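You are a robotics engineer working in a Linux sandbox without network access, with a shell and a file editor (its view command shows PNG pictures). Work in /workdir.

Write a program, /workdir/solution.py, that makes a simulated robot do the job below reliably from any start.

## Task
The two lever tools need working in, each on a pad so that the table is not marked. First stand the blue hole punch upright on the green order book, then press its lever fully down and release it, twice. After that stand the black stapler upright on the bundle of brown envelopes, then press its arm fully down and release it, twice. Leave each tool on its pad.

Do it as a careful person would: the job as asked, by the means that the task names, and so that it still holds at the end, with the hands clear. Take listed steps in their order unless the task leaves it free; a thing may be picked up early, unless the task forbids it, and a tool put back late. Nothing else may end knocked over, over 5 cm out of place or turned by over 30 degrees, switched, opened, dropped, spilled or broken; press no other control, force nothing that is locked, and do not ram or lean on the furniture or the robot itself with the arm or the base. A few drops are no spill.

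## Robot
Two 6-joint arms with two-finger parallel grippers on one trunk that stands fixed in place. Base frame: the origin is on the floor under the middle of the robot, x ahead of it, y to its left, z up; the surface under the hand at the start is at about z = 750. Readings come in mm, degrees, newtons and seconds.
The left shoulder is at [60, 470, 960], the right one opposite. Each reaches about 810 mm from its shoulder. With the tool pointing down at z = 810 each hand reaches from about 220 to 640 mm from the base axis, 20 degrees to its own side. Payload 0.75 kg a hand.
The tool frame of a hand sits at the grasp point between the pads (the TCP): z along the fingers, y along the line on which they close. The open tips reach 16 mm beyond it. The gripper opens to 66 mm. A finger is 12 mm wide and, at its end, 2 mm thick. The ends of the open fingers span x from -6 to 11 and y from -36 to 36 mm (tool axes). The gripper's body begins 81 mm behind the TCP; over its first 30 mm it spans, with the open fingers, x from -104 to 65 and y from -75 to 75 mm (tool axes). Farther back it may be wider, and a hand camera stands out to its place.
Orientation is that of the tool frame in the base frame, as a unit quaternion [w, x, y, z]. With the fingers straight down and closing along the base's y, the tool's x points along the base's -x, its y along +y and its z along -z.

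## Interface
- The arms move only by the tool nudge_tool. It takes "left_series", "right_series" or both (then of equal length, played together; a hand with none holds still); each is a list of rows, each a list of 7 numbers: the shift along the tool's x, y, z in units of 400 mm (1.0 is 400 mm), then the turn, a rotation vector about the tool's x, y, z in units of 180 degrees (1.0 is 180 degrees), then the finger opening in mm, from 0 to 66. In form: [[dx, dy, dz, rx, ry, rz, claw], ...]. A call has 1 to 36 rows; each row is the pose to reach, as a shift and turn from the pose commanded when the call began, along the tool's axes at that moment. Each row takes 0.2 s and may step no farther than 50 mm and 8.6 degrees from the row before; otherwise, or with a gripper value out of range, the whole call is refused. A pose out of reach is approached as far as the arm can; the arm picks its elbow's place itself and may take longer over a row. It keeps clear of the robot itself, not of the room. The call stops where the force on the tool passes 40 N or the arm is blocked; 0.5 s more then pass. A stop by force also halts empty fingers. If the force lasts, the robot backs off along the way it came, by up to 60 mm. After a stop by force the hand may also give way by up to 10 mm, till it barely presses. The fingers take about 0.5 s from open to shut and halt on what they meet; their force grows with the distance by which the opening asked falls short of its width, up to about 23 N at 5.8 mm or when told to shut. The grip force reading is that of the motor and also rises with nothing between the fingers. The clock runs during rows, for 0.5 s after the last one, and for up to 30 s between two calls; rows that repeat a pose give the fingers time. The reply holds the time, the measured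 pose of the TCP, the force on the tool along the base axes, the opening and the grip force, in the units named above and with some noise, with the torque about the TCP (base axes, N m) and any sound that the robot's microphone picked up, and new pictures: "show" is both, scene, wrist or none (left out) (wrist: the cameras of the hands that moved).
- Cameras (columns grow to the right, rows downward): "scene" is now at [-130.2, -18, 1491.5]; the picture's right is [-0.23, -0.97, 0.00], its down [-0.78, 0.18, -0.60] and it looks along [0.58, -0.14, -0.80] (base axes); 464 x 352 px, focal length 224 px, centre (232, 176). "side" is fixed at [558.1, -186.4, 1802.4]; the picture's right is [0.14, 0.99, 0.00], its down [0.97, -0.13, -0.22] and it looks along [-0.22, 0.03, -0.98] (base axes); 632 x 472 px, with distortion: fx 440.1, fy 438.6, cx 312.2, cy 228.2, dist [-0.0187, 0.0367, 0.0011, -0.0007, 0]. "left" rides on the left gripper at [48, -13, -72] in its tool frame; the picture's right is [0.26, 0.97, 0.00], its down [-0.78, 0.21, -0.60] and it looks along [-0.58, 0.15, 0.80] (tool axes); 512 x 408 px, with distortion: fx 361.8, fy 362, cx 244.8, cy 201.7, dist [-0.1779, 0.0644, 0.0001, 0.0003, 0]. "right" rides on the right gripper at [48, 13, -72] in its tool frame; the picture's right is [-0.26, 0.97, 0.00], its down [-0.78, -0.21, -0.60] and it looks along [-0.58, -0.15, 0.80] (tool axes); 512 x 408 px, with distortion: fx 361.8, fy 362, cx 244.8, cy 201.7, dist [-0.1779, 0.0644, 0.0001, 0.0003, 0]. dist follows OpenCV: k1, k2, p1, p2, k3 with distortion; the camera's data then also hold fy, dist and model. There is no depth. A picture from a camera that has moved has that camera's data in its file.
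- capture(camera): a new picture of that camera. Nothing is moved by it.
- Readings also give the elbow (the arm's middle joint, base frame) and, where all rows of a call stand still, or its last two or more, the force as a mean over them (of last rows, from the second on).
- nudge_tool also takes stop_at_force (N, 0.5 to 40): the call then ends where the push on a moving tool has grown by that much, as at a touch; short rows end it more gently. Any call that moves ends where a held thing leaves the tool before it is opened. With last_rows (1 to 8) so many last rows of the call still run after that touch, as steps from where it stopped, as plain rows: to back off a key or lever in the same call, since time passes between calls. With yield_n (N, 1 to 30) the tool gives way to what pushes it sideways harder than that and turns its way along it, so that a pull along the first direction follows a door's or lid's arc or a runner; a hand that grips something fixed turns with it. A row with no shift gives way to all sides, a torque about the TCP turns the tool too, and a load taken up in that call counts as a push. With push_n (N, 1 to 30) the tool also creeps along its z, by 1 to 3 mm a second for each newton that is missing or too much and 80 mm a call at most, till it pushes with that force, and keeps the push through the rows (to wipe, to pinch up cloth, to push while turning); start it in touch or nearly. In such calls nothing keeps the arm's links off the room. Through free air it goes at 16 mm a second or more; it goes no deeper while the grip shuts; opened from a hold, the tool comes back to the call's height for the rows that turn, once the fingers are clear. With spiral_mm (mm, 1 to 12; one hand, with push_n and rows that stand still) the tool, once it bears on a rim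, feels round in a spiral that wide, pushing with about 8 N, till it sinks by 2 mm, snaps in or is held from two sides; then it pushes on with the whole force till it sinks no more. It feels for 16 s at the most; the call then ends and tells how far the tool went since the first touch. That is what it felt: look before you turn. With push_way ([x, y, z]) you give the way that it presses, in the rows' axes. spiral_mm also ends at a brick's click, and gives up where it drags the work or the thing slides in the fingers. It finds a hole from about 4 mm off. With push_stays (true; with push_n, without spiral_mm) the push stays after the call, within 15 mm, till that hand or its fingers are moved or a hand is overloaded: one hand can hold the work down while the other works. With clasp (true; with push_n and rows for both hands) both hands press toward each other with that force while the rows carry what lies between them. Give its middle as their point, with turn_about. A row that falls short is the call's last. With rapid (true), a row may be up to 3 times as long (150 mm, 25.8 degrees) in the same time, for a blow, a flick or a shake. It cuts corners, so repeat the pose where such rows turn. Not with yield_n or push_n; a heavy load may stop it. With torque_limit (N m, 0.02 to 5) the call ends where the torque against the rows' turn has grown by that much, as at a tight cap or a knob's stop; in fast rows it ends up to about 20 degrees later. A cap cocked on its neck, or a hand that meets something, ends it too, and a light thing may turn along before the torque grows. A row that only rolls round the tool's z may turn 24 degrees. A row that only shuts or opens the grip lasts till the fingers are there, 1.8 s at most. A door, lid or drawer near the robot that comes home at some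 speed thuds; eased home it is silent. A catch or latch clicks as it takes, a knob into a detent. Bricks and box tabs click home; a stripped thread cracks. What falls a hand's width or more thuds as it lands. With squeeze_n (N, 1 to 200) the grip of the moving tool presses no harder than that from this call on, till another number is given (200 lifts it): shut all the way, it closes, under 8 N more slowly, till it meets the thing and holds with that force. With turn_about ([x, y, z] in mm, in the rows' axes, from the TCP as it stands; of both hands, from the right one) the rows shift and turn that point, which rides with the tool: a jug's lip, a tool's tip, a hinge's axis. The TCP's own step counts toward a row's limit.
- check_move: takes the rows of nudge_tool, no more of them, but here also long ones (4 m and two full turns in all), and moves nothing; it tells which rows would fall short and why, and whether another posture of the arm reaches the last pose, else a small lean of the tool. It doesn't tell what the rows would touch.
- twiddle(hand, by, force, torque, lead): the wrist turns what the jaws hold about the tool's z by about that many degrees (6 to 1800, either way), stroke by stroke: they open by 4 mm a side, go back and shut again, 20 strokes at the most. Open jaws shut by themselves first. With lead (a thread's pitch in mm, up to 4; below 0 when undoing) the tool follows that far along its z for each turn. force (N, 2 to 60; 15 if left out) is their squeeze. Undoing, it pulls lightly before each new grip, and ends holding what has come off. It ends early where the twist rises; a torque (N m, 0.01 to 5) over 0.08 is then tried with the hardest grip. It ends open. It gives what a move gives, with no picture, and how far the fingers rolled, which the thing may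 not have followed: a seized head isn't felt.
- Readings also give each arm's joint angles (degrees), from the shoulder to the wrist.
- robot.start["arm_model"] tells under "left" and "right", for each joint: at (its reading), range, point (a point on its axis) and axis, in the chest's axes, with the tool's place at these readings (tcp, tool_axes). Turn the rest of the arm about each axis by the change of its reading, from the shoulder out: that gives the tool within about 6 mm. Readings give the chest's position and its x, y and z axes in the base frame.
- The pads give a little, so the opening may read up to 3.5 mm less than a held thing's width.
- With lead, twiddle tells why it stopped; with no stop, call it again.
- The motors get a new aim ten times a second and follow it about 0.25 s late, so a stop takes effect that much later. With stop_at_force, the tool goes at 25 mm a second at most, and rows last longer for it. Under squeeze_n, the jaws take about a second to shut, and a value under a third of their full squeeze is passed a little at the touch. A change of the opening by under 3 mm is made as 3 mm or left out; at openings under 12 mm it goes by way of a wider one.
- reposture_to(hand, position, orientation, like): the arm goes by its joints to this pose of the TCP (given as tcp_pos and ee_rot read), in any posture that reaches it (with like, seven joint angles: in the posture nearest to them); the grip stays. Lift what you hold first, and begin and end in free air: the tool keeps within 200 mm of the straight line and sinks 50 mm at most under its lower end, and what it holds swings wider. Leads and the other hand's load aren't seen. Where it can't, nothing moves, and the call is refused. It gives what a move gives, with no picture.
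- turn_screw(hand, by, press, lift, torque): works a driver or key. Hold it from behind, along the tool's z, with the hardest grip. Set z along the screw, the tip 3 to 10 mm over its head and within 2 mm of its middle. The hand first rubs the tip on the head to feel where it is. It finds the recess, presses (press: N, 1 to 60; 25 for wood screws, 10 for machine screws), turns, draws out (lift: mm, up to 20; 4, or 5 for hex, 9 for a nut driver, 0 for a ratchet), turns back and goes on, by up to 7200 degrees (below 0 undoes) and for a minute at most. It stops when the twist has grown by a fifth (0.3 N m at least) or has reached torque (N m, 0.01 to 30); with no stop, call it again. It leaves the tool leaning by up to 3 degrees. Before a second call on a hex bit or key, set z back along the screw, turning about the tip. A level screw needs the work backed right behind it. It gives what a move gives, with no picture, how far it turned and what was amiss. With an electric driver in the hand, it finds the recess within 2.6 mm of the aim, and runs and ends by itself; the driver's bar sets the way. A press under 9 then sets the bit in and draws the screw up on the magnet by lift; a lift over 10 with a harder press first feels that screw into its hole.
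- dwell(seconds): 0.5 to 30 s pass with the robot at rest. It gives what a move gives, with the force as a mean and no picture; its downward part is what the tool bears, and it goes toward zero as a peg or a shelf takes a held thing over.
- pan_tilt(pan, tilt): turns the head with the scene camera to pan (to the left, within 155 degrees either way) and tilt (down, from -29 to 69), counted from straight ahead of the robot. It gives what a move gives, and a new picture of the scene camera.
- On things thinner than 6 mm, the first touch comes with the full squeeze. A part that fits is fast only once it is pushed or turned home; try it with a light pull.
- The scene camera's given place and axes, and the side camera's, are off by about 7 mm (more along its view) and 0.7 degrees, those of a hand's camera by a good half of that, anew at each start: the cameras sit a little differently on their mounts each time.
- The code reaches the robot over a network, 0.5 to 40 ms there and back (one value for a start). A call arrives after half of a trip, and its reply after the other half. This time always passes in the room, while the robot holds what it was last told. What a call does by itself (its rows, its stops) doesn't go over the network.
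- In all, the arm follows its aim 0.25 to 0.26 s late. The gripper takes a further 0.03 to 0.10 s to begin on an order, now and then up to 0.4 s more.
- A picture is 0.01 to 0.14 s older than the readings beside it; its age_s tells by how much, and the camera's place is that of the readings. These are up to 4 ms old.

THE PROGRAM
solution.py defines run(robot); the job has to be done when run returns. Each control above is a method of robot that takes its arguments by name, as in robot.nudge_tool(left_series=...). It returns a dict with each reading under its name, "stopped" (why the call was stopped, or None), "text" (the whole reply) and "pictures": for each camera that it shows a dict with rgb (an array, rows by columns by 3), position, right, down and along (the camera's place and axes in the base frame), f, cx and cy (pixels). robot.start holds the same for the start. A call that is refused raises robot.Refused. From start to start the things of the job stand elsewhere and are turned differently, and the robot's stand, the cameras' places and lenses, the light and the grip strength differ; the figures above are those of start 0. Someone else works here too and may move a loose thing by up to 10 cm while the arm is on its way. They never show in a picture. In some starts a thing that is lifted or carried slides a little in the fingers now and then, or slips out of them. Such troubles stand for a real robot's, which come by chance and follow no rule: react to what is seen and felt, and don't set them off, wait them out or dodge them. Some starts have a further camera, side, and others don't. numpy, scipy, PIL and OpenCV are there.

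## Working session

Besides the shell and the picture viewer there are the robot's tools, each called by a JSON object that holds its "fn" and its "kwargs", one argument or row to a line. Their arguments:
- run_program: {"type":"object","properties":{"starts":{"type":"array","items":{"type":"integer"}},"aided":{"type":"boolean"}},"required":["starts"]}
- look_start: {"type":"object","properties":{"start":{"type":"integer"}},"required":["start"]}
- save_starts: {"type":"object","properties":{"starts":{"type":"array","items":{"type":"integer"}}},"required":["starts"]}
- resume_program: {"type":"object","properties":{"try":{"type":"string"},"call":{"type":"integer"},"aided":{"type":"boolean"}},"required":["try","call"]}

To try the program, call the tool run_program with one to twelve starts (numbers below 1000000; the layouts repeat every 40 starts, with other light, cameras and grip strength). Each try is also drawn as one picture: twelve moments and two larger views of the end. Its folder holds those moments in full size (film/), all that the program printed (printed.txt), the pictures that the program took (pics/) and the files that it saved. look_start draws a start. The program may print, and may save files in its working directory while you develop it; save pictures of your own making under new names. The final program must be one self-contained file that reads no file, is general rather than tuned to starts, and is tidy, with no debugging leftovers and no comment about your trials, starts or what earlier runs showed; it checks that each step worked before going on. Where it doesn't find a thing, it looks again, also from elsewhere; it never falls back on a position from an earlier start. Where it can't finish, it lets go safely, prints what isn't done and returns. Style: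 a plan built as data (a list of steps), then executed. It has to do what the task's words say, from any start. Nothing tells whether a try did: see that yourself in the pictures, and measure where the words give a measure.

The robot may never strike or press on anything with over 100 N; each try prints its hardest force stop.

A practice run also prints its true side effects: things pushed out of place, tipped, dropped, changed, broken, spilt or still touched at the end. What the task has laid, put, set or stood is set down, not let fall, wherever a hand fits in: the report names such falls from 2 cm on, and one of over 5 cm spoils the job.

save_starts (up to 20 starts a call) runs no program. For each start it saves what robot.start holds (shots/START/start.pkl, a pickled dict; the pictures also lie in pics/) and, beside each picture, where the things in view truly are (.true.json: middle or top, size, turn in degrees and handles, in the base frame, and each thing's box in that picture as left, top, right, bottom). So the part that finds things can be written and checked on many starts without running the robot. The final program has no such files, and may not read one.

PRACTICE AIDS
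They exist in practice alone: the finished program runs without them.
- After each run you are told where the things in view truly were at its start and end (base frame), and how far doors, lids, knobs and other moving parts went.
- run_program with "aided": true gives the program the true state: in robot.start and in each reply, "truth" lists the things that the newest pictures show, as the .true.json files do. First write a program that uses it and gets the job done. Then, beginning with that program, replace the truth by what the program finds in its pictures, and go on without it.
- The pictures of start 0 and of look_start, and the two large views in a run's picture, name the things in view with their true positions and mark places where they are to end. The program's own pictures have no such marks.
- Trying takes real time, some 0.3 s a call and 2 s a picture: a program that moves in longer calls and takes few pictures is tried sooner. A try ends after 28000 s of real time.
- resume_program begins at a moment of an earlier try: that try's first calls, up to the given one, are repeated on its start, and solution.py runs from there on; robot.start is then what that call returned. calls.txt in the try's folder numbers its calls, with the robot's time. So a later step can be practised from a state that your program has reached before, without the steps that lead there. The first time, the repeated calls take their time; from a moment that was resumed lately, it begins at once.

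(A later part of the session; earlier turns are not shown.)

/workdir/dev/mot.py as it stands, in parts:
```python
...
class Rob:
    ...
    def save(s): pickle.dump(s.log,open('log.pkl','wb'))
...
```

```bash
cd /workdir && cat src/g_job.py
```

```text
# ---------------------------------------------------------------- the job

WORK_AREA = lattice((300, 520, 740), (-550, -330, -110, 110, 330, 550), (TABLE_Z,))
SURE = {PUNCH: 0.48, STAPLER: 0.48, BOOK: 0.5, ENVELOPES: 0.4}      # least match in a view of the whole table
SURE_CLOSE_UP = 0.4


class Job:
    def __init__(self, robot):
        self.robot = robot
        self.arms = {side: Arm(robot, side) for side in SIDES}
        self.arm = self.arms["right"]       # the one that moved last
        self.hold = None                    # what that one holds, and how
        self.upset = False                  # whether a setback may have toppled the stapler since it was last checked
        self.penalties = Counter()          # for the holds that went wrong
        self.scene = Scene()
        self.poses = self.scene.poses
        self.confirmed = {}                 # for each hand and thing, the pose in which its camera last found it
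        self.refuted = []                   # things, with places where they weren't found again or reached
        self.poor_lines = []                # things, with places and lines of sight in which they weren't made out
        self.settled = set()                # the tools seen from close by to stand on their pads
        self.checked = set()                # those of them that were seen so since the last survey
        self.clutter = np.full(Room.SHAPE, 100 / Room.CLUTTER_HEIGHT)

    # ------------------------------------------------------------ knowing the room

    def room(self, side, without=None):
        """The room for one arm, with the other at rest."""
        other = self.arms[SIDES[side == "left"]]
        solids = [thing.solid(pose) for thing, pose in self.poses.items() if thing is not without]
        return Room(self.clutter, solids + arm_bulk(other.side, other.rest))

    def rooms(self, without):
        return {side: self.room(side, without) for side in SIDES}

    def head_view(self, pan=0, tilt=45):
        picture = self.robot.pan_tilt(pan=pan, tilt=tilt)["pictures"]["scene"]
        view = View(picture, partial(self.scene.camera, "scene", picture))
        for arm in self.arms.values():
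            for solid in arm_bulk(arm.side, arm.q):
                view.hide(solid)
        return view

    def overviews(self):
        """Pictures of the table from more and more places, and whether each is the plain one from the head."""
        self.rest()
        yield self.head_view(), True
        for arm in self.arms.values():
            arm.swing(arm.rest + [math.copysign(60, SHOULDERS[arm.side][1]), -15, 0, 0, 0, 0])
        for pan, tilt in ((25, 52), (-25, 52), (0, 36)):
            yield self.head_view(pan, tilt), False
        for (side, arm), x, y in itertools.product(self.arms.items(), (330, 560), (420, 140)):
            spot = np.array([x, math.copysign(y, SHOULDERS[side][1]), TABLE_Z])
            station = plan_look(side, self.room(side), spot, 380, arm.rest)
            if station.cost < np.inf:
                self.go(side, station.q)
                arm.grip(66)
                yield arm.view(self.scene), False

    def take_in(self, view, thing, sighting):
        """Accept a sighting: it tells where the thing is, and a little about the robot."""
        view.hide_thing(thing, sighting)
        view.known.add(thing)
        self.scene.learn(thing, sighting)
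        view.camera = view.find_camera()
        for side, arm in self.arms.items():
            arm.correct(self.scene.joint_offsets(side))

    def is_confirmed(self, thing, pose, sides=SIDES):
        places = [self.confirmed[side, thing] for side in sides if (side, thing) in self.confirmed]
        return any(math.dist(pose[:2], place[:2]) < 45 for place in places)

    def trust(self, thing, sighting):
        """A sighting counts for more in a place that has been confirmed, and for less in one that has been refuted."""
        refuted = sum(other is thing and math.dist(sighting.pose[:2], place[:2]) < 45 for other, place in self.refuted)
        return sighting.match + 0.12 * self.is_confirmed(thing, sighting.pose) - 0.2 * refuted

    def refute(self, things, why):
        """The setback for things that may not be where they seemed to be."""
        self.refuted += [(thing, self.poses[thing]) for thing in things]
        return Setback(why)

    def survey(self):
        """Find the four things and the clutter. A doubtful sighting is taken only if no view gives a sure one."""
        found, doubtful = {}, []
        for thing in FALLEN_STAPLERS.values():
            self.scene.assume(thing, None)
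        for view, plain in self.overviews():
            for thing in (thing for thing in THINGS if thing not in found):
                shapes = [thing] + list(FALLEN_STAPLERS.values()) * (self.upset and thing is STAPLER)
                sightings = [sighting for shape in shapes for sighting in search(view, shape, WORK_AREA, 112, tries=12)]
                if thing in self.poses:
                    sightings.append(fit(view, thing, np.r_[self.poses[thing][:3], TABLE_Z]))
                best = max(sightings, key=partial(self.trust, thing))
                print("   survey", thing.name, best.pose.round(), round(best.match, 2), round(best.seen, 2))
                if self.trust(thing, best) > SURE[thing]:
                    found[thing] = best
                    self.take_in(view, thing, best)
                elif best.match > SURE[thing] - 0.1:
                    doubtful.append((thing, best))
            if plain:
                uv = view.project(Room.cells())
                other = (sample(view.wood, uv) < 0.5) & (sample(view.clear, uv) > 0) & (Room.cells()[..., 0] > GAP_END)
                self.clutter = cv2.morphologyEx(other.astype(np.uint8), cv2.MORPH_OPEN, np.ones((4, 4), np.uint8))
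            if len(found) == len(THINGS):
                break
        for thing in (thing for thing in THINGS if thing not in found):
            sightings = [sighting for other, sighting in doubtful if other is thing]
            found[thing] = max(sightings, key=partial(self.trust, thing), default=None)
            self.scene.assume(thing, found[thing].pose if sightings else None)
        for tool in TOOLS:
            if found[tool.thing] and found[tool.pad]:
                self.raise_onto_pad(tool, found[tool.thing].camera.eye)
        self.checked.clear()

    def raise_onto_pad(self, tool, eye):
        """A tool that was taken to stand on the table may be on its pad, a little nearer along the line of sight."""
        pose, pad_pose = self.poses[tool.thing], self.poses[tool.pad]
        x, y, _ = raised = origin(pose) + (eye - origin(pose)) * tool.pad.size[2] / (eye[2] - TABLE_Z)
        if (np.abs((raised - origin(pad_pose)) @ about(2, pad_pose[2]))[:2] < np.array(tool.pad.size[:2]) / 2).all():
            self.scene.assume(tool.thing, np.array([x, y, pose[2], TABLE_Z + tool.pad.size[2]]))

    def need(self, *things):
        missing = [thing.name for thing in things if thing not in self.poses]
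        if missing:
            raise Setback("can't find the " + " or the ".join(missing))

    def find_all(self):
        self.survey()
        self.need(*THINGS)

    def go(self, side, q):
        """Take one arm to a posture, with the other at rest."""
        for arm in self.arms.values():
            if arm.side != side and not arm.at_rest():
                arm.travel(arm.rest, self.room(arm.side))
        self.arm = self.arms[side]
        self.arm.travel(q, self.room(side))

    def sight(self, view, thing):
        """Look for a thing in a hand's view, around where it should be; true if it is found."""
        pose = self.poses[thing]
        crosswise = abs(unit(origin(pose) - view.camera.eye) @ about(2, pose[2])[:, 1])
        loyalty = 0.08 + 0.2 * thing.slender * ramp(crosswise, 0.25, 0.05)      # to the way that it was seen to face
        for radius, least in ((40, SURE_CLOSE_UP + 0.1), (128, SURE_CLOSE_UP)):
            sightings = search(view, thing, [origin(pose)], radius, tries=4) + [fit(view, thing, pose)]
            best = max(sightings,
                       key=lambda s: s.match + loyalty * (abs(wrap(s.pose[2] - pose[2], thing.symmetry)) < 30))
            print("   look", thing.name, best.pose.round(), round(best.match, 2), [round(o.match, 2) for o in sightings], round(best.seen, 2))
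            if best.match > least - 0.12 * same_place(best.pose, pose, 12):
                self.take_in(view, thing, best)
                self.confirmed[self.arm.side, thing] = self.poses[thing]
                return True
        return False

    def glance(self, view):
        """Take in the other things that happen to be well seen in their places."""
        for thing in (thing for thing in THINGS if thing in self.poses and thing not in view.known):
            ray = origin(self.poses[thing]) - view.camera.eye
            if np.linalg.norm(ray) < 600 and unit(ray)[2] < -0.55 and unit(ray) @ view.camera.axes[:, 2] > 0.75:
                sighting = fit(view, thing, self.poses[thing])
                print("   glance", thing.name, sighting.pose.round(), round(sighting.match, 2), round(sighting.seen, 2))
                if sighting.match > SURE_CLOSE_UP + 0.1 and same_place(sighting.pose, self.poses[thing], 20):
                    self.take_in(view, thing, sighting)

    def shun(self, view, thing):
        """Keep later looks at the thing in this place away from the view's line of sight."""
        self.poor_lines.append((thing, self.poses[thing], unit(origin(self.poses[thing]) - view.camera.eye)))

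    def looks(self, side, thing, distance, near, **slant):
        """Views of a thing with a hand's camera: from a second side if the first doesn't do, and then a setback."""
        pose = self.poses[thing]
        target = origin(pose) + 0.4 * thing.size[2] * UP
        for _ in range(2):
            avoid = [line for other, place, line in self.poor_lines if other is thing and same_place(place, pose, 25)]
            station = plan_look(side, self.room(side), target, distance, near, avoid, **slant)
            if station.cost == np.inf:
                break
            self.go(side, station.q)
            self.arm.grip(66)
            view = self.arm.view(self.scene)
            yield view
            self.shun(view, thing)
        raise self.refute([thing], "the %s isn't seen where it was" % thing.name)

    def locate(self, side, thing, distance, near, across=False):
        """Sight a thing with a hand's camera; gives the view in which it is found."""
        heading = self.poses[thing][2] if across and thing.slender else None
        view = next(view for view in self.looks(side, thing, distance, near, across=heading) if self.sight(view, thing))
        self.glance(view)
        return view

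    def get_acquainted(self, side, thing, distance, near):
        """Have a hand look down on a thing, once for each place: that confirms it and tells how the arm is off."""
        if not self.is_confirmed(thing, self.poses[thing], [side]):
            self.locate(side, thing, distance, near, across=True)

    # ------------------------------------------------------------ standing a tool on its pad

    def stand(self, tool):
        """Bring the tool onto its pad, and see from close by that it stands well there."""
        self.need(tool.thing, tool.pad)
        for _ in range(4):
            if self.upset and tool in FALLEN:
                self.set_upright(tool)
            if self.poses[tool.thing][3] > TABLE_Z and (tool in self.checked or self.inspect(tool)):
                return
            carry = self.carry_over(self.pick_up(tool))
            self.put_down(carry.goal[3])
            self.scene.assume(tool.thing, carry.goal)
        raise Setback("the %s doesn't get onto the %s" % (tool.thing.name, tool.pad.name))

    def find_lie(self, tool):
        """See along the tool whether it stands or has fallen; gives the tool as it has to be handled then."""
        pose, matches = self.poses[tool.thing], Counter()
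        side = SIDES[int(pose[1] < 0)]
        for again, view in enumerate(self.looks(side, tool.thing, 235, self.arms[side].rest, along=pose[2])):
            best = {way: search(view, way.thing, [origin(pose)], 64)[0] for way in [tool] + FALLEN[tool]}
            print("   lie", [(s.pose.round(), round(s.match, 2)) for s in best.values()])
            matches.update({way: sighting.match for way, sighting in best.items()})
            (lie, most), (_, less) = matches.most_common(2)
            if best[lie].match > SURE_CLOSE_UP and (again or most > max(less, SURE_CLOSE_UP) + 0.1):
                if lie is not tool:
                    self.scene.assume(tool.thing, None)
                    self.take_in(view, lie.thing, best[lie])
                return lie

    def set_upright(self, tool):
        """If the tool lies on its side, take it to a free place and tip it back onto its foot."""
        for _ in range(3):
            lie = self.find_lie(tool)
            if lie is tool:
                self.upset = False
                return
            self.settled.discard(tool)
            self.checked.discard(tool)
            carry = self.carry_over(self.pick_up(lie))
            grip, goal = carry.hold.grip, carry.goal
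            self.arm.lower(TABLE_Z + grip.point[2] - 15)
            self.hold = None
            self.arm.tip_over(math.radians(grip.tip) * about(2, goal[2])[:, 0], grip.point[2])
            self.arm.withdraw()
            self.scene.assume(lie.thing, None)
            self.scene.assume(tool.thing, np.r_[placed([0, 1.9 * grip.point[1], 0], goal)[:2], goal[2:]])
        raise Setback("the %s doesn't get back onto its foot" % tool.thing.name)

    def choose_carry(self, tool, favourite=None):
        pose, rooms, penalties = self.poses[tool.thing], self.rooms(without=tool.thing), self.penalties.copy()
        penalties[favourite] -= 1
        if tool in TOOLS:
            carry = plan_carry(tool, pose, pad_goals(tool, self.poses[tool.pad]), rooms, penalties)
            if carry is None or carry.cost > 4:
                detour = plan_stopover(tool, self.poses, rooms, penalties)
                carry = detour if detour and (carry is None or detour.cost < carry.cost) else carry
        else:
            carry = plan_righting(tool, pose, rooms, penalties)
        if carry is None:
            unsure = [thing for thing in (tool.thing, tool.pad) if not self.is_confirmed(thing, self.poses[thing])]
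            raise self.refute(unsure, "no way found to carry the " + tool.thing.name)
        return carry

    def prepare(self, tool, favourite):
        """Plan the carry, and sight the pad and the tool with the hand that is to do it."""
        thing = tool.thing
        carry = self.choose_carry(tool, favourite)
        for _ in range(4):
            hold = carry.hold
            if self.poses[thing][3] == TABLE_Z:
                if carry.goal[3] > TABLE_Z:
                    self.get_acquainted(hold.side, tool.pad, 280, carry.joints[-1])
                self.get_acquainted(hold.side, thing, 320, self.arms[hold.side].rest)
            before = self.poses[thing]
            self.locate(hold.side, thing, 225, carry.q)
            carry = self.choose_carry(tool, hold)
            print("   plan", carry.hold.side, round(carry.hold.grip.heading), round(carry.hold.grip.pitch), round(carry.hold.grip.roll), carry.goal.round(), round(carry.cost, 1), carry.q.round(), carry.joints[-1].round(), "z", (carried(carry.hold.load, carry.p, carry.R)[..., 2].min(-1) - 750)[::3].round())
            if carry.hold.side == hold.side and same_place(before, self.poses[thing], 25):
                break
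        return carry

    def pick_up(self, tool):
        """Grip the tool and lift it; gives the carry that is to follow."""
        thing, hold, doubted = tool.thing, None, None
        for _ in range(4):
            carry = self.prepare(tool, hold)
            hold, pose = carry.hold, self.poses[thing]
            if self.close_in(carry, sure=doubted is not None and same_place(doubted, pose, 15)):
                break
            doubted = pose
        else:
            raise Setback("the %s doesn't stay in its place" % thing.name)
        arm = self.arm
        self.settled.discard(tool)
        self.checked.discard(tool)
        self.penalties[hold] += 1
        self.scene.assume(thing, self.poses[thing])
        p, R = hold.grip.on(self.poses[thing])
        arm.move(p - 36 * R[:, 2], R)
        arm.creep(p, step=5)
        arm.grip(0)
        print("   closed", arm.width, arm.miss.round(1))
        if not tool.held_width[0] < arm.width < 45:
            raise Setback("the fingers missed the " + thing.name)
        self.hold, arm.weight = hold, tool.weight
        if draw_out(thing, pose):
            arm.shift(8 * UP, step=8)
            arm.shift([draw_out(thing, pose), 0, 0], step=10)
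        arm.move(carry.p[0], carry.R[0], step=10)
        print("   lifted", arm.width, arm.miss.round(1))
        self.check_hold()
        return carry

    def close_in(self, carry, sure):
        """Bring the fingers just short of the tool. Unless its place is sure, stop if it isn't seen there."""
        hold, thing = carry.hold, carry.hold.tool.thing
        pose = self.poses[thing]
        p, R = hold.grip.on(pose)
        way = p - np.outer((0, RUN_UP / 2, RUN_UP), R[:, 2])
        self.go(hold.side, follow(hold.side, way, np.array([R] * 3), carry.q)[-1])
        self.arm.grip(hold.tool.opening)
        self.arm.creep(p - 42 * R[:, 2], step=8)
        view = self.arm.view(self.scene)
        sighting = fit(view, thing, pose)
        print("   close", 42, (sighting.pose - pose)[:3].round(), round(sighting.match, 2), round(sighting.seen, 2))
        least = (0.37 if same_place(sighting.pose, pose, 7) else 0.6) * np.clip(sighting.seen, 0.4, 0.6)
        if sighting.match > least and same_place(sighting.pose, pose, 15):
            self.take_in(view, thing, sighting)
            return True
        if not sure:
            self.arm.move(way[-1])
            self.arm.back_off(self.room(hold.side))
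        return sure

    def check_hold(self):
        tool = self.hold.tool
        if not tool.held_width[0] < self.arm.width < tool.held_width[1]:
            raise Setback("the %s isn't properly in the fingers" % tool.thing.name)

    def carry_over(self, carry):
        """Take the held tool over its goal, following the pad if that has been moved; gives the carry as it ended."""
        arm, hold = self.arm, carry.hold
        halt = (np.linalg.norm(carry.p[:, :2] - carry.p[-1, :2], axis=1) > 170).sum()
        for leg in filter(len, np.split(np.arange(len(carry.p)), [halt])):
            arm.glide(carry.p[leg], carry.R[leg])
            print("   carried", arm.width, arm.miss.round(1))
            self.check_hold()
            if carry.goal[3] > TABLE_Z and self.pad_has_moved():
                room = self.room(arm.side, without=hold.tool.thing)
                ends = landings(hold, room, pad_goals(hold.tool, self.poses[hold.tool.pad]))
                onward = cheapest_carry([(hold, arm.q, carry.states[leg[-1]], end) for end in ends], {arm.side: room})
                if onward is None:
                    raise Setback("the %s has moved out of this hand's reach" % hold.tool.pad.name)
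                return self.carry_over(onward)
        self.penalties[hold] -= 1
        return carry

    def pad_has_moved(self):
        """Look at the pad past the held tool, and take up its new place if it has one."""
        pad, pose = self.hold.tool.pad, self.poses[self.hold.tool.pad]
        view = self.head_view()
        view.hide(np.vstack([carried(self.hold.load * 1.15, self.arm.p + rise * UP, self.arm.R) for rise in (0, 35)]))
        old, new = fit(view, pad, pose), search(view, pad, [origin(pose)], 120)[0]
        print("   pad", (new.pose - pose).round(), round(old.match, 2), round(new.match, 2), round(new.seen, 2))
        if new.match < SURE[pad] or same_place(new.pose, pose, 28):
            return False
        if same_place(old.pose, pose, 28) and old.match > 0.8 * new.match:
            return False
        self.scene.assume(pad, new.pose)
        return True

    def put_down(self, level):
        """Lower the held tool till it is borne, open the fingers as it settles flat, and take the hand away.

        The hand goes no lower than the level calls for, as it would only work the lever that it holds.
        """
        arm, hold = self.arm, self.hold
        arm.lower(level + hold.grip.point[2] - 2)
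        print("   set", arm.p.round(1), arm.miss.round(1), arm.push, arm.width)
        self.hold = None
        arm.release(hold.settling(arm.R))
        arm.withdraw()

    def stands_well(self, tool):
        pose, pad_pose, lenience = self.poses[tool.thing], self.poses[tool.pad], 8 * (tool in self.settled)
        margin, off = pad_margin(tool, pose, pad_pose) + lenience, math.dist(pose[:2], pad_pose[:2]) - lenience
        return (margin > 2 and off < 36) or (margin > -6 and off < 15)

    def inspect(self, tool):
        """Sight the tool and its pad from close by; true if it stands well on the pad."""
        thing = tool.thing
        view = self.locate(self.arm.side, thing, 320, self.arm.q, across=True)
        if tool.pad not in view.known and not self.sight(view, tool.pad):
            self.shun(view, thing)
            raise Setback("the %s isn't seen under the %s" % (tool.pad.name, thing.name))
        print("   inspect", self.poses[tool.pad].round(), 0, 0, "margin", round(pad_margin(tool, self.poses[thing], self.poses[tool.pad])), "off", (self.poses[thing] - self.poses[tool.pad]).round())
        if self.stands_well(tool):
            self.settled.add(tool)
            self.checked.add(tool)
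        return tool in self.checked

    # ------------------------------------------------------------ working a lever

    def press(self, tool):
        """Press the lever down to its stop and let it come back up."""
        self.stand(tool)
        thing = tool.thing
        rooms = self.rooms(without=thing)
        options = [plan_press(tool, self.poses[thing], side, rooms[side], arm.q) for side, arm in self.arms.items()]
        station = min(options, key=lambda option: option.cost + 1.5 * (option.side != self.arm.side))
        if station.cost < np.inf:
            self.locate(station.side, thing, 210, station.q)
            if not self.stands_well(tool):
                raise Setback("the %s has moved on its pad" % thing.name)
            station = plan_press(tool, self.poses[thing], station.side, rooms[station.side], station.q)
        if station.cost == np.inf:
            raise Setback("the lever of the %s is out of reach" % thing.name)
        way = station.p + np.outer((0, 20, 40), UP)
        self.go(station.side, follow(station.side, way, np.array([station.R] * 3), station.q)[-1])
        self.arm.grip(tool.press_opening)
        stroke = about(2, self.poses[thing][2]) @ tool.stroke
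        home = self.arm.push_home(station.p, stroke, tool.press_force)
        self.arm.move(way[-1], step=12)
        if not home:
            raise Setback("the lever of the %s didn't go down to its stop" % thing.name)

    # ------------------------------------------------------------ ending

    def rest(self):
        """Take both hands clear of the table."""
        for arm in sorted(self.arms.values(), key=lambda a: a is not self.arm):
            if not arm.at_rest():
                arm.travel(arm.rest, self.room(arm.side))

    def confirm(self):
        """With the hands clear, see that both tools are still on their pads."""
        self.survey()
        for tool in TOOLS:
            self.need(tool.thing, tool.pad)
            if pad_margin(tool, self.poses[tool.thing], self.poses[tool.pad]) < -8:
                self.stand(tool)
        self.rest()

    def get_clear(self):
        """Put down whatever is held, and take the hand away from what it may touch."""
        arm, self.upset = self.arm, True
        for _ in range(3):
            try:
                if self.hold and arm.width > 3:
                    return self.put_down(TABLE_Z)
                self.hold, arm.weight = None, 0
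                if arm.opening == 0 and arm.width > 3:
                    arm.release(np.zeros(3))
                if self.poses and carried(FINGERS, arm.p, arm.R)[:, 2].min() < TABLE_Z + 100:
                    arm.withdraw()
                    arm.back_off(self.room(arm.side))
                return
            except Setback as setback:
                print("setback (getting clear):", setback)


PLAN = [
    ("find the tools and the pads", Job.find_all),
    ("stand the hole punch on the order book", Job.stand, PUNCH_TOOL),
    ("press the hole punch a first time", Job.press, PUNCH_TOOL),
    ("press the hole punch a second time", Job.press, PUNCH_TOOL),
    ("stand the stapler on the envelopes", Job.stand, STAPLER_TOOL),
    ("press the stapler a first time", Job.press, STAPLER_TOOL),
    ("press the stapler a second time", Job.press, STAPLER_TOOL),
    ("see that each tool is left on its pad", Job.confirm),
]


def attempt(job, what, action, *arguments, tries=6):
    """Do one step; after a setback, get clear, look over the table anew and try again."""
    for done in range(tries):
        try:
            if done and action is not Job.rest:
                job.survey()
            action(job, *arguments)
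            return True
        except Setback as setback:
            print("setback (%s): %s" % (what, setback))
            job.get_clear()
    return False


def run(robot):
    job = Job(robot)
    for number, step in enumerate(PLAN):
        if not attempt(job, *step):
            attempt(job, "take the hands clear", Job.rest, tries=2)
            print("not done:", "; ".join(what for what, *_ in PLAN[number:]))
            return
        print("done:", step[0])
```

```bash
cd /workdir && ls -d */ | head -50; ls tries 2>/dev/null | tail -5; ls tries/037_start2057/pics 2>/dev/null | head -60; grep -n "PLATFORM\|GAP_END" src/*.py
```

```text
dev/
pics/
runs/
shots/
src/
start0/
src/a_geo.py:17:PLATFORM_FRONT, PLATFORM_TOP = 180, 835     # the plate on which the arms stand
src/a_geo.py:18:GAP_END = 300                               # up to here the head may look down between that plate and the table
src/c_vision.py:33:        if self.camera.eye[2] > PLATFORM_TOP:
src/c_vision.py:35:            self.clear[self.ground(pixels, PLATFORM_TOP)[..., 0] < PLATFORM_FRONT + 8] = 0
src/d_arm.py:105:        height = np.where(x < PLATFORM_FRONT, PLATFORM_TOP, TABLE_Z + self.CLUTTER_HEIGHT * clutter).astype(np.float32)
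src/e_plan.py:127:    return max(0.0, PLATFORM_FRONT + 28 - thing.solid(pose)[:, 0].min())
src/g_job.py:105:                other = (sample(view.wood, uv) < 0.5) & (sample(view.clear, uv) > 0) & (Room.cells()[..., 0] > GAP_END)
```

```bash
cd /workdir && ls runs | tail -20; ls runs/037_start2057 runs/037_start2057/pics | head -120
```

```text
035_start1184
035_start1188
035_start1192
035_start1195
035_start1199
036_start2041
036_start2044
036_start2049
036_start2050
036_start2053
036_start2057
036_start2060
036_start2062
036_start2066
036_start2069
036_start2073
036_start2079
037_start2057
037_start2066
037_start2079
runs/037_start2057:
calls.txt
debug.txt
film
film.png
log.pkl
pics
printed.txt
solution.py

runs/037_start2057/pics:
000_left.json
000_left.png
000_right.json
000_right.png
000_scene.json
000_scene.png
000_side.json
000_side.png
003_scene.json
003_scene.png
008_left.json
008_left.png
012_left.json
012_left.png
015_left.json
015_left.png
024_left.json
024_left.png
039_scene.json
039_scene.png
041_scene.json
041_scene.png
060_left.json
060_left.png
063_left.json
063_left.png
098_left.json
098_left.png
131_left.json
131_left.png
135_left.json
135_left.png
138_left.json
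138_left.png
142_left.json
142_left.png
153_scene.json
153_scene.png
158_right.json
158_right.png
161_right.json
161_right.png
166_scene.json
166_scene.png
170_scene.json
170_scene.png
171_scene.json
171_scene.png
172_scene.json
172_scene.png
180_left.json
180_left.png
184_left.json
184_left.png
187_left.json
187_left.png
190_left.json
190_left.png
197_left.json
197_left.png
213_scene.json
213_scene.png
229_left.json
229_left.png
232_left.json
232_left.png
252_left.json
252_left.png
271_scene.json
271_scene.png
```

```bash
cd /workdir && python -c "
from PIL import Image
d='runs/037_start2057/pics/'
a=[Image.open(d+n).convert('RGB') for n in ['003_scene.png','135_left.png','138_left.png','142_left.png','172_scene.png','000_side.png']]
W=Image.new('RGB',(3*620,2*470))
for i,im in enumerate(a):
    im=im.resize((620,470)); W.paste(im,((i%3)*620,(i//3)*470))
W.save('/tmp/m.png')
"
```

```text
(no output)
```

View /tmp/m.png

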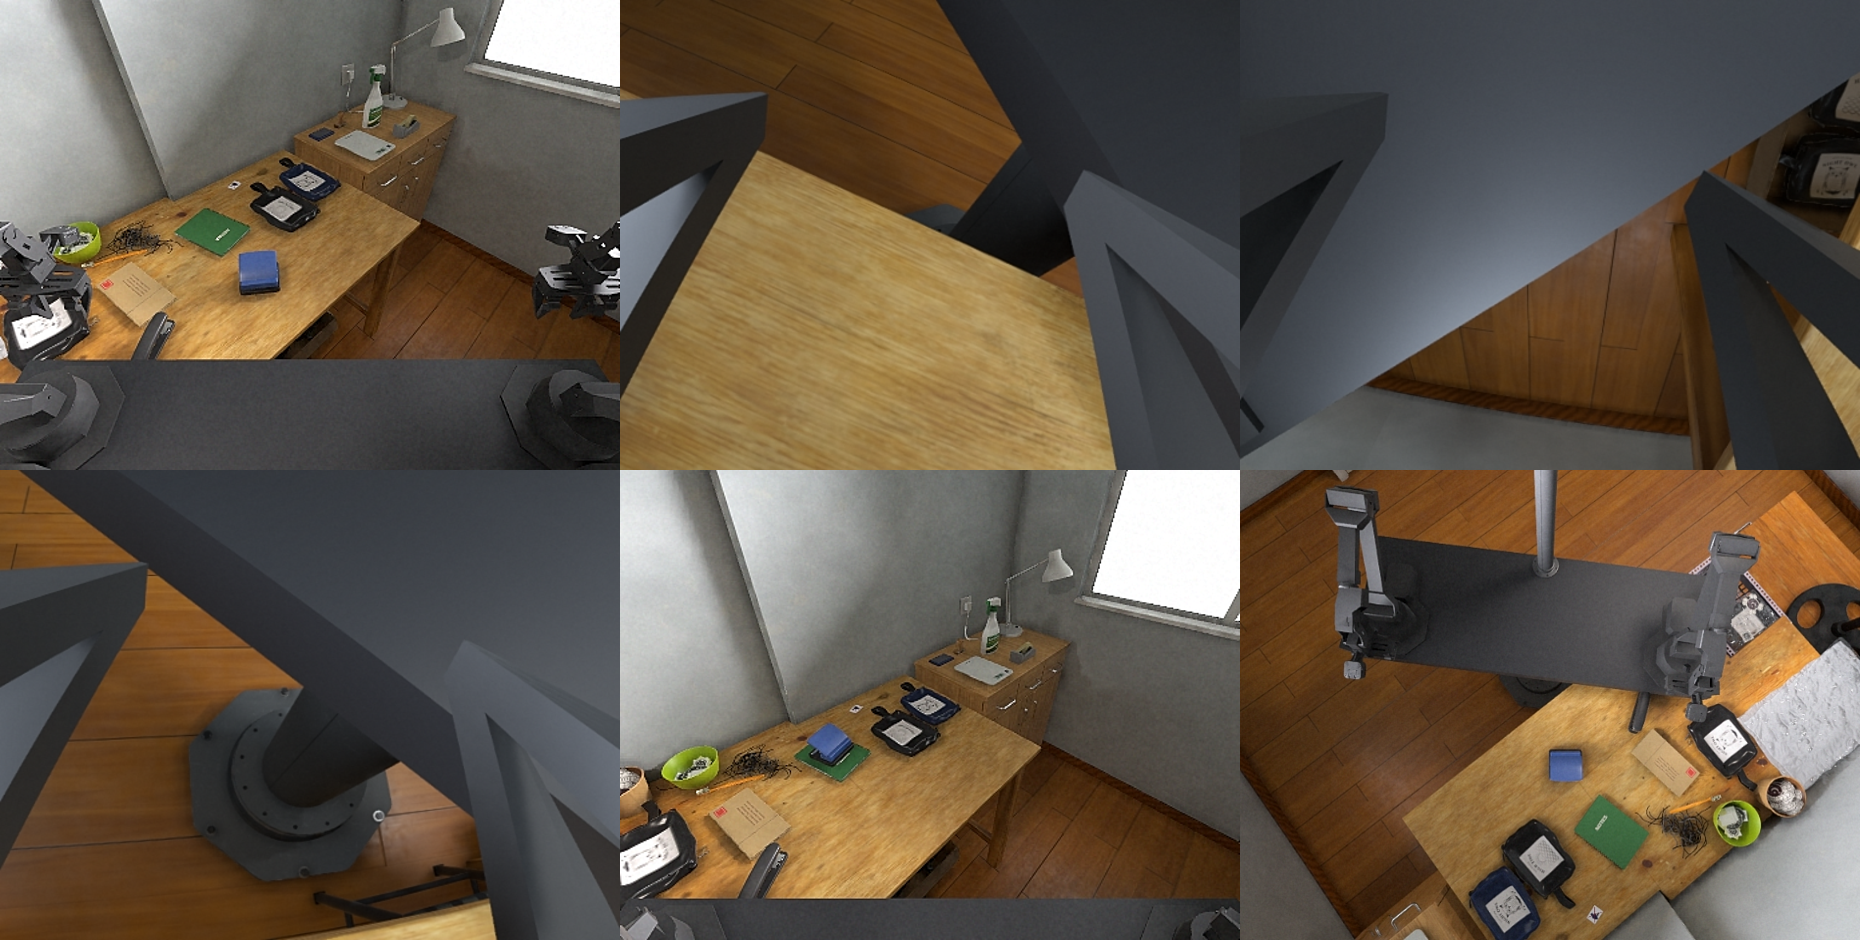

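```bash
cd /workdir && cat src/d_arm.py src/e_plan.py
```

```text
# ---------------------------------------------------------------- the arms' reach and the room

SHOULDERS = {"left": np.array([60, 470, 960.0]), "right": np.array([60, -470, 960.0])}
UPPER_ARM, FOREARM, WRIST_TO_TCP, ELBOW_BEND = 305.9, 300.0, 199.7, 11.3
JOINT_LOW = np.array([-172, -100, 28, -172, -102, -172.0])
JOINT_HIGH = np.array([172, 67, 172, 172, 122, 172.0])
JOINT_SOFTNESS = np.array([1, 1, 0.45, 2.15, 2.15, 0])          # against the shoulder's
JOINT_FRICTION = np.array([0.16, 0.55, 0.43, 0.27, 0.29, 0.25])     # degrees by which a joint trails its aim
JOINT_DRAG = np.array([0, 0.43, 0.26, 0, 0, 0])                 # and further, for each degree that it sags
ARM_WEIGHT = np.array([1.43, 1.2, 0.85])    # at elbow, wrist and TCP, as degrees of sag for each metre of lever
NEWTON = 0.21                               # in the same measure
MIRROR = {"left": np.array([-1, 1, 1, -1, 1, -1]), "right": np.ones(6)}     # joint readings to the angles used here
CAMERAS = {side: (np.array([48, 13 * s, -72.0]), unit([-0.42, -0.11 * s, 0.92]))     # place and best line of sight
           for side, s in (("left", -1), ("right", 1))}
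FINGERS = np.vstack([lattice((0,), (-36, 36), (16,)), lattice((-15, 15), (-55, 55), (-35,))])
PALM = np.vstack([lattice((-104, -48, 8, 65), (-75, -25, 25, 75), (-81, -115)), lattice((65,), (-35, 35), (-60,)),
                  lattice((-32, 32), (-32, 32), (-160, -200, -235))])
HAND = np.vstack([FINGERS, PALM])


def forward(side, q):
    """TCP, tool orientation, elbow and wrist for joint angles (..., 6)."""
    swivel = about(2, q[..., 0])
    elbow = SHOULDERS[side] + (swivel @ about(1, q[..., 1] + ELBOW_BEND))[..., 2] * UPPER_ARM
    forearm = swivel @ about(1, q[..., 1] + q[..., 2])
    wrist = elbow + forearm[..., 2] * FOREARM
    R = forearm @ about(2, q[..., 3]) @ about(1, q[..., 4]) @ about(2, q[..., 5])
    return wrist + R[..., 2] * WRIST_TO_TCP, R, elbow, wrist


def postures(side, p, R):
    """The two sets of joint angles (..., 2, 6) for tool poses, with the wrist bent either way."""
    x, y, z = np.moveaxis(p - R[..., 2] * WRIST_TO_TCP - SHOULDERS[side], -1, 0)
    cosine = (x * x + y * y + z * z - UPPER_ARM ** 2 - FOREARM ** 2) / (2 * UPPER_ARM * FOREARM)
    bend = np.arccos(np.clip(cosine, -1, 1))
    lean = np.arctan2(np.hypot(x, y), z) - np.arctan2(FOREARM * np.sin(bend), UPPER_ARM + FOREARM * np.cos(bend))
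    q1, q2, q3 = np.degrees(np.arctan2(y, x)), np.degrees(lean) - ELBOW_BEND, np.degrees(bend) + ELBOW_BEND
    M = np.swapaxes(about(2, q1) @ about(1, q2 + q3), -1, -2) @ R
    q4 = np.degrees(np.arctan2(M[..., 1, 2], M[..., 0, 2]))
    q5 = np.degrees(np.arccos(np.clip(M[..., 2, 2], -1, 1)))
    q6 = np.degrees(np.arctan2(M[..., 2, 1], -M[..., 2, 0]))
    return np.stack([np.stack([q1, q2, q3, q4, q5, q6], -1),
                     np.stack([q1, q2, q3, wrap(q4 + 180), -q5, wrap(q6 + 180)], -1)], -2)


def strain(q):
    """Cost of postures: it grows near the joints' limits, full stretch and a straight wrist."""
    margin = np.minimum(q - JOINT_LOW, JOINT_HIGH - q)
    cost = (ramp(margin, 18, 0) ** 2).sum(-1) + ramp(q[..., 2], 65, 28) ** 2 + ramp(np.abs(q[..., 4]), 18, 0) ** 2
    return np.where((margin > 0).all(-1), cost, np.inf)


def follow(side, p, R, q):
    """Joint angles along a path of tool poses that begins near the posture q."""
    path = []
    for pair in postures(side, p, R):
        q = pair[np.abs(pair - q).sum(1).argmin()]
        path.append(q)


def slopes(side, q):
    """How elbow, wrist and TCP move for each degree of each joint: (3 points, 6 joints, xyz)."""
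    def points(angles):
        p, _, elbow, wrist = forward(side, angles)
        return np.stack([elbow, wrist, p])

    return (points(q + 0.01 * np.eye(6)) - points(q[None])) / 0.01


def trailing(side, q, way, weight):
    """By how much the joints fall short of their aim under the weight and against friction, when going this way."""
    levers = -np.degrees(slopes(side, q)[..., 2]) / 1000
    sag = (ARM_WEIGHT + [0, 0, weight]) @ levers * JOINT_SOFTNESS + [0, 0.2, 0, 0, 0, 0]
    return way * (JOINT_FRICTION + JOINT_DRAG * np.abs(sag)) - sag


def give(side, q):
    """How the tool is displaced by each newton that pushes it up."""
    slope = slopes(side, q)[2]
    return np.degrees(slope[:, 2]) / 1000 * NEWTON * JOINT_SOFTNESS @ slope


def carried(points, p, R):
    """Points of the tool frame for an array of tool poses."""
    return p[..., None, :] + points @ np.swapaxes(R, -1, -2)


def arm_bulk(side, q):
    """Convex point sets that enclose the arm."""
    p, R, elbow, wrist = forward(side, q)
    cube = lattice(*[(-38, 38)] * 3)
    links = [np.vstack([a + cube, b + cube]) for a, b in ((SHOULDERS[side], elbow), (elbow, wrist))]
    return links + [carried(PALM, p, R), carried(np.vstack([FINGERS, lattice((-25, 25), (-70, 70), (-81,))]), p, R)]


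class Room:
    """A map of how high things reach, a little widened."""
    CELL, CORNER, SHAPE = 6, np.array([-300, -1000]), (240, 334)
    CLUTTER_HEIGHT = 35

    def __init__(self, clutter, solids):
        x = self.cells()[..., 0]
        height = np.where(x < PLATFORM_FRONT, PLATFORM_TOP, TABLE_Z + self.CLUTTER_HEIGHT * clutter).astype(np.float32)
        columns = [shoulder + lattice((-70, 70), (-70, 70), (60,)) for shoulder in SHOULDERS.values()]
        for solid in solids + columns + [lattice((-300, -30), (-110, 110), (1600,))]:
            layer = np.zeros_like(height)
            corners = np.round((solid[:, :2] - self.CORNER) / self.CELL).astype(np.int32)
            cv2.fillConvexPoly(layer, cv2.convexHull(corners[:, ::-1].copy()), float(solid[:, 2].max()))
            height = np.maximum(height, layer)
        self.height = cv2.dilate(height, cv2.getStructuringElement(cv2.MORPH_ELLIPSE, (5, 5)))

    @classmethod
    def cells(cls):
        xy = np.moveaxis(np.indices(cls.SHAPE), 0, 2) * cls.CELL + cls.CORNER
        return np.dstack([xy, np.full(cls.SHAPE, TABLE_Z)])

    def clearance(self, points):
        """The least height of each set of points (..., n, 3) over what lies under it."""
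        cell = np.clip(np.round((points[..., :2] - self.CORNER) / self.CELL).astype(int), 0, np.array(self.SHAPE) - 1)
        return (points[..., 2] - self.height[cell[..., 0], cell[..., 1]]).min(-1)

    def crowding(self, p, R, wanted=25, least=0, points=HAND):
        """Cost of tool poses for leaving less room than wanted."""
        room = self.clearance(carried(points, p, R))
        return np.where(room >= least, 2 * ramp(room, wanted, least) ** 2, np.inf)


# ---------------------------------------------------------------- planning

RUN_UP = 65         # from which the fingers go straight onto a tool


@dataclass(frozen=True)
class Hold:
    tool: Tool
    side: str
    grip: Grip

    @cached_property
    def load(self):
        """Points that enclose the hanging thing, in the tool frame."""
        x, y, z = self.tool.thing.size
        box = lattice(*(np.linspace(-side / 2, side / 2, 2 + side // 30) for side in (x, y)), (0, z / 2))
        return (box - self.grip.point) @ aimed(self.grip.heading, self.grip.level_pitch, self.grip.roll)

    def settling(self, R):
        """How the TCP shifts as the thing, hanging in that orientation, comes down flat about its lowest edge."""
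        up = R @ aimed(self.grip.heading, self.grip.level_pitch, self.grip.roll)[2]
        lowest = R @ self.load[(self.load @ R[2]).argmin()]
        return lowest - from_rotvec(np.cross(up, UP)) @ lowest


@dataclass
class Carry:
    hold: Hold
    q: np.ndarray           # the posture at the grip
    p: np.ndarray           # the path of the TCP, from over the grip to over the goal
    R: np.ndarray
    joints: np.ndarray
    states: np.ndarray      # x, y, heading and pitch of the hand along the path
    goal: np.ndarray        # the pose in which the thing is left
    cost: float


def pad_margin(tool, pose, pad_pose):
    """How far the tool's foot keeps inside the pad's edges."""
    foot = (placed(tool.thing.parts[0], pose) - origin(pad_pose)) @ about(2, pad_pose[2])
    return (np.array(tool.pad.size[:2]) / 2 - np.abs(foot[:, :2]).max(0)).min()


def pad_goals(tool, pad_pose):
    """Poses for the tool on its pad, in the middle or a little nearer, each with a cost for leaving little margin."""
    poses = [pad_pose + [-nearer, 0, turn, tool.pad.size[2]] for turn in np.arange(0, 360, 7.5) for nearer in (0, 14)]
    margins = np.array([pad_margin(tool, pose, pad_pose) for pose in poses])
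    costs = (margins.max() - margins) / 30 + np.maximum(16 - margins, 0) / 7
    return [(cost + (pad_pose[0] - pose[0]) / 40, pose) for cost, pose in zip(costs, poses)]


def laden_strain(q, drawing_in=False):
    """Near full stretch the joints' friction under a load passes for a collision, above all as the arm draws in."""
    return strain(q) + 4 * ramp(q[..., 2] - 10 * drawing_in, 66, 42) ** 2


def landings(hold, room, goals):
    """The ways to set the held tool down at one of the goals: (cost, pose of the thing, pitch of the hand)."""
    options = [(cost + tilt / 10, pose, hold.grip.level_pitch + tilt)
               for cost, pose in goals for tilt in hold.tool.landing_tilts]
    p, R = map(np.array, zip(*(hold.grip.on(pose, pitch, tipped=1) for _, pose, pitch in options)))
    extra = laden_strain(postures(hold.side, p, R)).min(-1) + room.crowding(p, R, 22, 8, PALM)
    return sorted(((cost + more, pose, pitch) for (cost, pose, pitch), more in zip(options, extra) if more < np.inf),
                  key=lambda landing: landing[0])


def carry_states(start, end, bow, lead):
    """x, y, heading and pitch from start to end, bowing sideways; a lead over 1 puts the change of pitch off."""
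    change = end - start
    s = np.linspace(0, 1, 2 + int(max(np.hypot(*change[:2]) / 14, abs(change[2]) / 4, abs(change[3]) / 2, 2)))
    aside = np.array([-change[1], change[0]]) / max(np.hypot(*change[:2]), 1)
    xy = start[:2] + np.outer(s, change[:2]) + np.outer(np.sin(np.pi * s), bow * aside)
    return np.c_[xy, start[2] + s * change[2], start[3] + s ** lead * change[3]]


def low_path(hold, states, room):
    """Tool poses that keep hand and load just clear of the room, and the load's height over the table."""
    p, R = np.c_[states[:, :2], np.zeros(len(states))], aimed(states[:, 2], states[:, 3], hold.grip.roll)
    load = carried(hold.load, p, R)
    on_table, on_top = TABLE_Z - load[..., 2].min(-1), -room.clearance(load)
    hover = np.where(on_top > on_table + 1, *hold.tool.hover)
    needed = np.maximum(on_top + hover, 14 - room.clearance(carried(HAND, p, R)))
    steps = np.arange(len(p))
    p[:, 2] = (needed - 7 * np.abs(steps[:, None] - steps)).max(1)
    return p, R, p[:, 2] - on_table


def best_carry(hold, q, start, landing, room, bound=np.inf):
    """The best path for a held tool from start (x, y, heading, pitch) to a landing, if one costs under the bound."""
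    base, goal, pitch = landing
    best = None
    p, R = hold.grip.on(goal, pitch)
    spot = (p - hold.settling(R) - hold.grip.slide * R[:, 2])[:2]
    tipping = [hold.grip.on(goal, pitch, share) for share in np.linspace(0, 1, 9) if hold.grip.tip]
    turn = wrap(goal[2] + hold.grip.heading - start[2])
    turns = (turn, turn - math.copysign(360, turn))
    for bow, by, lead in itertools.product((0, 60, -60, 120, -120), turns, (0.55, 1, 2)):
        cost = base + abs(bow) / 150 + abs(by) / 200 + lead / 20
        if cost >= bound or abs(by) > 270 or (lead > 0.6 and pitch == start[3]):
            continue
        states = carry_states(start, np.r_[spot, start[2] + by, pitch], bow, lead)
        p, R, height = low_path(hold, states, room)
        joints = follow(hold.side, *map(np.array, zip(*zip(p, R), *tipping)), q)
        steps = np.abs(np.diff(joints, axis=0, prepend=[q])).max(1)
        if steps[0] > 45 or steps[1:].max() > 20:
            continue
        tilt = states[:, 3] - hold.grip.level_pitch
        excess = height - hold.tool.hover[1]
        cost += 0.5 * laden_strain(joints, np.gradient(joints[:, 2]) > 0.2).max()
        cost += max(excess.max() - 22, 0) / 20 + (excess * tilt).max() / 600
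        if cost < bound:
            best, bound = Carry(hold, q, p, R, joints, states, goal, cost), cost
    return best


def cheapest_carry(options, rooms):
    """The best carry among options (hold, posture, start, landing), or None."""
    best = None
    for hold, q, start, landing in sorted(options, key=lambda option: option[3][0])[:400]:
        best = best_carry(hold, q, start, landing, rooms[hold.side], best.cost if best else np.inf) or best
    return best


def draw_out(thing, pose):
    """How far forward a thing has to go before it can be lifted past the robot's platform."""
    return max(0.0, PLATFORM_FRONT + 28 - thing.solid(pose)[:, 0].min())


def plan_carry(tool, pose, goals, rooms, penalties):
    """The best way to take the tool from its pose to one of the goals, or None. Some holds may bear penalties."""
    options = []
    for side, grip in itertools.product(SIDES, tool.grips):
        hold = Hold(tool, side, grip)
        p, R = grip.on(pose)
        way = p - np.outer(np.linspace(0, RUN_UP, 4), R[:, 2])
        turned = np.broadcast_to(R, (len(way), 3, 3))
        cost = grip.cost + rooms[side].crowding(way, turned, 25, 8, PALM).max() + penalties[hold]
        start = np.r_[p[0] + draw_out(tool.thing, pose), p[1], pose[2] + grip.heading, grip.pitch]
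        ends = None
        for q in postures(side, p, R):
            joints = follow(side, way, turned, q)
            grip_cost = cost + max(strain(joints).max(), laden_strain(q, True))
            if grip_cost < np.inf and np.abs(np.diff(joints, axis=0)).max() < 30:
                ends = landings(hold, rooms[side], goals) if ends is None else ends
                options += [(hold, q, start, (grip_cost + more, goal, pitch)) for more, goal, pitch in ends]
    return cheapest_carry(options, rooms)


def free_poses(thing, places, yaws, room):
    """Those poses on the table in which the thing has some room around it."""
    x, y, _ = thing.size
    foot = lattice(np.linspace(-x / 2 - 10, x / 2 + 10, 7), np.linspace(-y / 2 - 20, y / 2 + 20, 5), (1,))
    poses = [np.r_[place, yaw, TABLE_Z] for place, yaw in itertools.product(places, yaws) if place[0] > 330]
    return [pose for pose in poses if room.clearance(placed(foot, pose)) > 0]


def plan_stopover(tool, poses, rooms, penalties):
    """A carry to a free place on the table from which the pad is well reached, with the cost of both legs."""
    here, goals = poses[tool.thing], pad_goals(tool, poses[tool.pad])
    places = [here[:2]] + [here[:2] + share * (pose[:2] - here[:2])
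                           for other, pose in poses.items() if other is not tool.thing for share in (0.3, 0.55)]
    yaws = range(0, 360 // len({grip.heading % 180 for grip in tool.grips}), 45)
    stops = []
    for stop in free_poses(tool.thing, places, yaws, rooms["left"]):
        onward = plan_carry(tool, stop, goals, rooms, Counter())
        stops += [(onward.cost + 1.5, stop)] if onward else []
    return plan_carry(tool, here, stops, rooms, penalties) if stops else None


def plan_righting(tool, here, rooms, penalties):
    """A carry of a fallen tool to a free place nearby, where it can be tipped upright."""
    places = here[:2] + lattice(range(-180, 181, 60), range(-180, 181, 60), (0,))[:, :2]
    stops = [(math.dist(stop[:2], here[:2]) / 120, stop)
             for stop in free_poses(tool.thing, places, here[2] + np.arange(0, 360, 30), rooms["left"])]
    return plan_carry(tool, here, stops, rooms, penalties) if stops else None


@dataclass
class Station:
    """A pose of a hand, with the posture for it."""
    side: str
    p: np.ndarray
    R: np.ndarray
    q: np.ndarray
    cost: float


def cheapest_station(side, p, R, cost, near):
    """The best among tool poses with costs, for an arm that comes from the posture near."""
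    q = postures(side, p, R)
    total = cost[:, None] + strain(q) + np.abs(q - near).max(-1) / 150
    i, j = np.unravel_index(total.argmin(), total.shape)
    return Station(side, p[i], R[i], q[i, j], total[i, j])


def plan_look(side, room, target, distance, near, avoid=(), across=None, along=None):
    """A pose from which the hand's camera looks down on the target.

    The view should differ from the lines of sight to avoid, and run across or along a heading if one is given.
    """
    heading, pitch, roll, stretch = np.array(list(itertools.product(
        range(0, 360, 15), range(30, 115, 10), (0, 90, 180, -90), (1, 0.85, 1.2)))).T
    R = aimed(heading, pitch, roll)
    eye, sight = CAMERAS[side]
    line = R @ sight
    p = target - R @ eye - line * (distance * stretch)[:, None]
    elevation = -np.degrees(np.arcsin(line[:, 2]))
    cost = room.crowding(p, R, 45, 25) + 2 * np.abs(stretch - 1) + (np.maximum(52 - elevation, 0) / 18) ** 2
    ray = target - line[:, None] * (distance * stretch)[:, None, None] * np.linspace(0.4, 1, 6)[:, None]
    cost[room.clearance(ray) < 15] = np.inf
    if across is not None:
        cost += 3 * ramp(np.abs(line @ about(2, across)[:, 1]), 0.5, 0)
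    if along is not None:
        cost += 16 * np.abs(line @ about(2, along)[:, 1])
    for other in avoid:
        cost += 4 * ramp(line @ other, 0.75, 1)
    return cheapest_station(side, p, R, cost, near)


def plan_press(tool, pose, side, room, near):
    """The hand's pose with its fingertips on the lever."""
    turn, pitch = np.array(list(itertools.product(range(0, 360, 10), (90, 80, 70, 60, 50, 42, 35, 28)))).T
    R = aimed(pose[2] + turn, pitch, 0)
    p = placed(tool.press_point, pose) - R @ np.array([0, 0, 16.0]) - R[..., 0] * 5 * (pitch < 85)[:, None]
    cost = (90 - pitch) / 50 + room.crowding(p - 25 * UP, R, 25, 8, PALM)
    for height in (40, -45):
        cost = cost + strain(postures(side, p + height * UP, R)).min(-1)
    if tool.press_opening:
        cost = cost + 2.5 * np.sin(np.radians(turn)) ** 2       # the fingertips straddle a narrow arm
    return cheapest_station(side, p, R, cost, near)


def plan_travel(side, room, start, goal):
    """Postures that take an empty hand from start to goal, raising the shoulder as far as the room needs."""
    def room_along(a, b):
        p, R, _, _ = forward(side, np.linspace(a, b, 25))
        return room.clearance(carried(HAND, p, R)).min()

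    def raised(q):
        least = min(room_along(q, q) - 3, 15)
        return [up for up in (q - [0, by, 0, 0, 0, 0] for by in (0, 6, 13, 22, 35))
                if up[1] > min(JOINT_LOW[1], q[1] - 1) and room_along(q, up) >= least]

    routes = [(start[1] - a[1] + goal[1] - b[1], [a, b]) for a in raised(start) for b in raised(goal)]
    routes += [(cost + 100, [a, np.r_[(a[0] + b[0]) / 2, -10, 85, (a[3:] + b[3:]) / 2], b]) for cost, (a, b) in routes]
    for least in (30, min(room_along(start, start), 18) - 3):
        for _, route in sorted(routes, key=lambda r: r[0]):
            if all(room_along(a, b) >= least for a, b in zip(route, route[1:])):
                return route + [goal]
    raise Setback("the %s arm finds no free way" % side)
```

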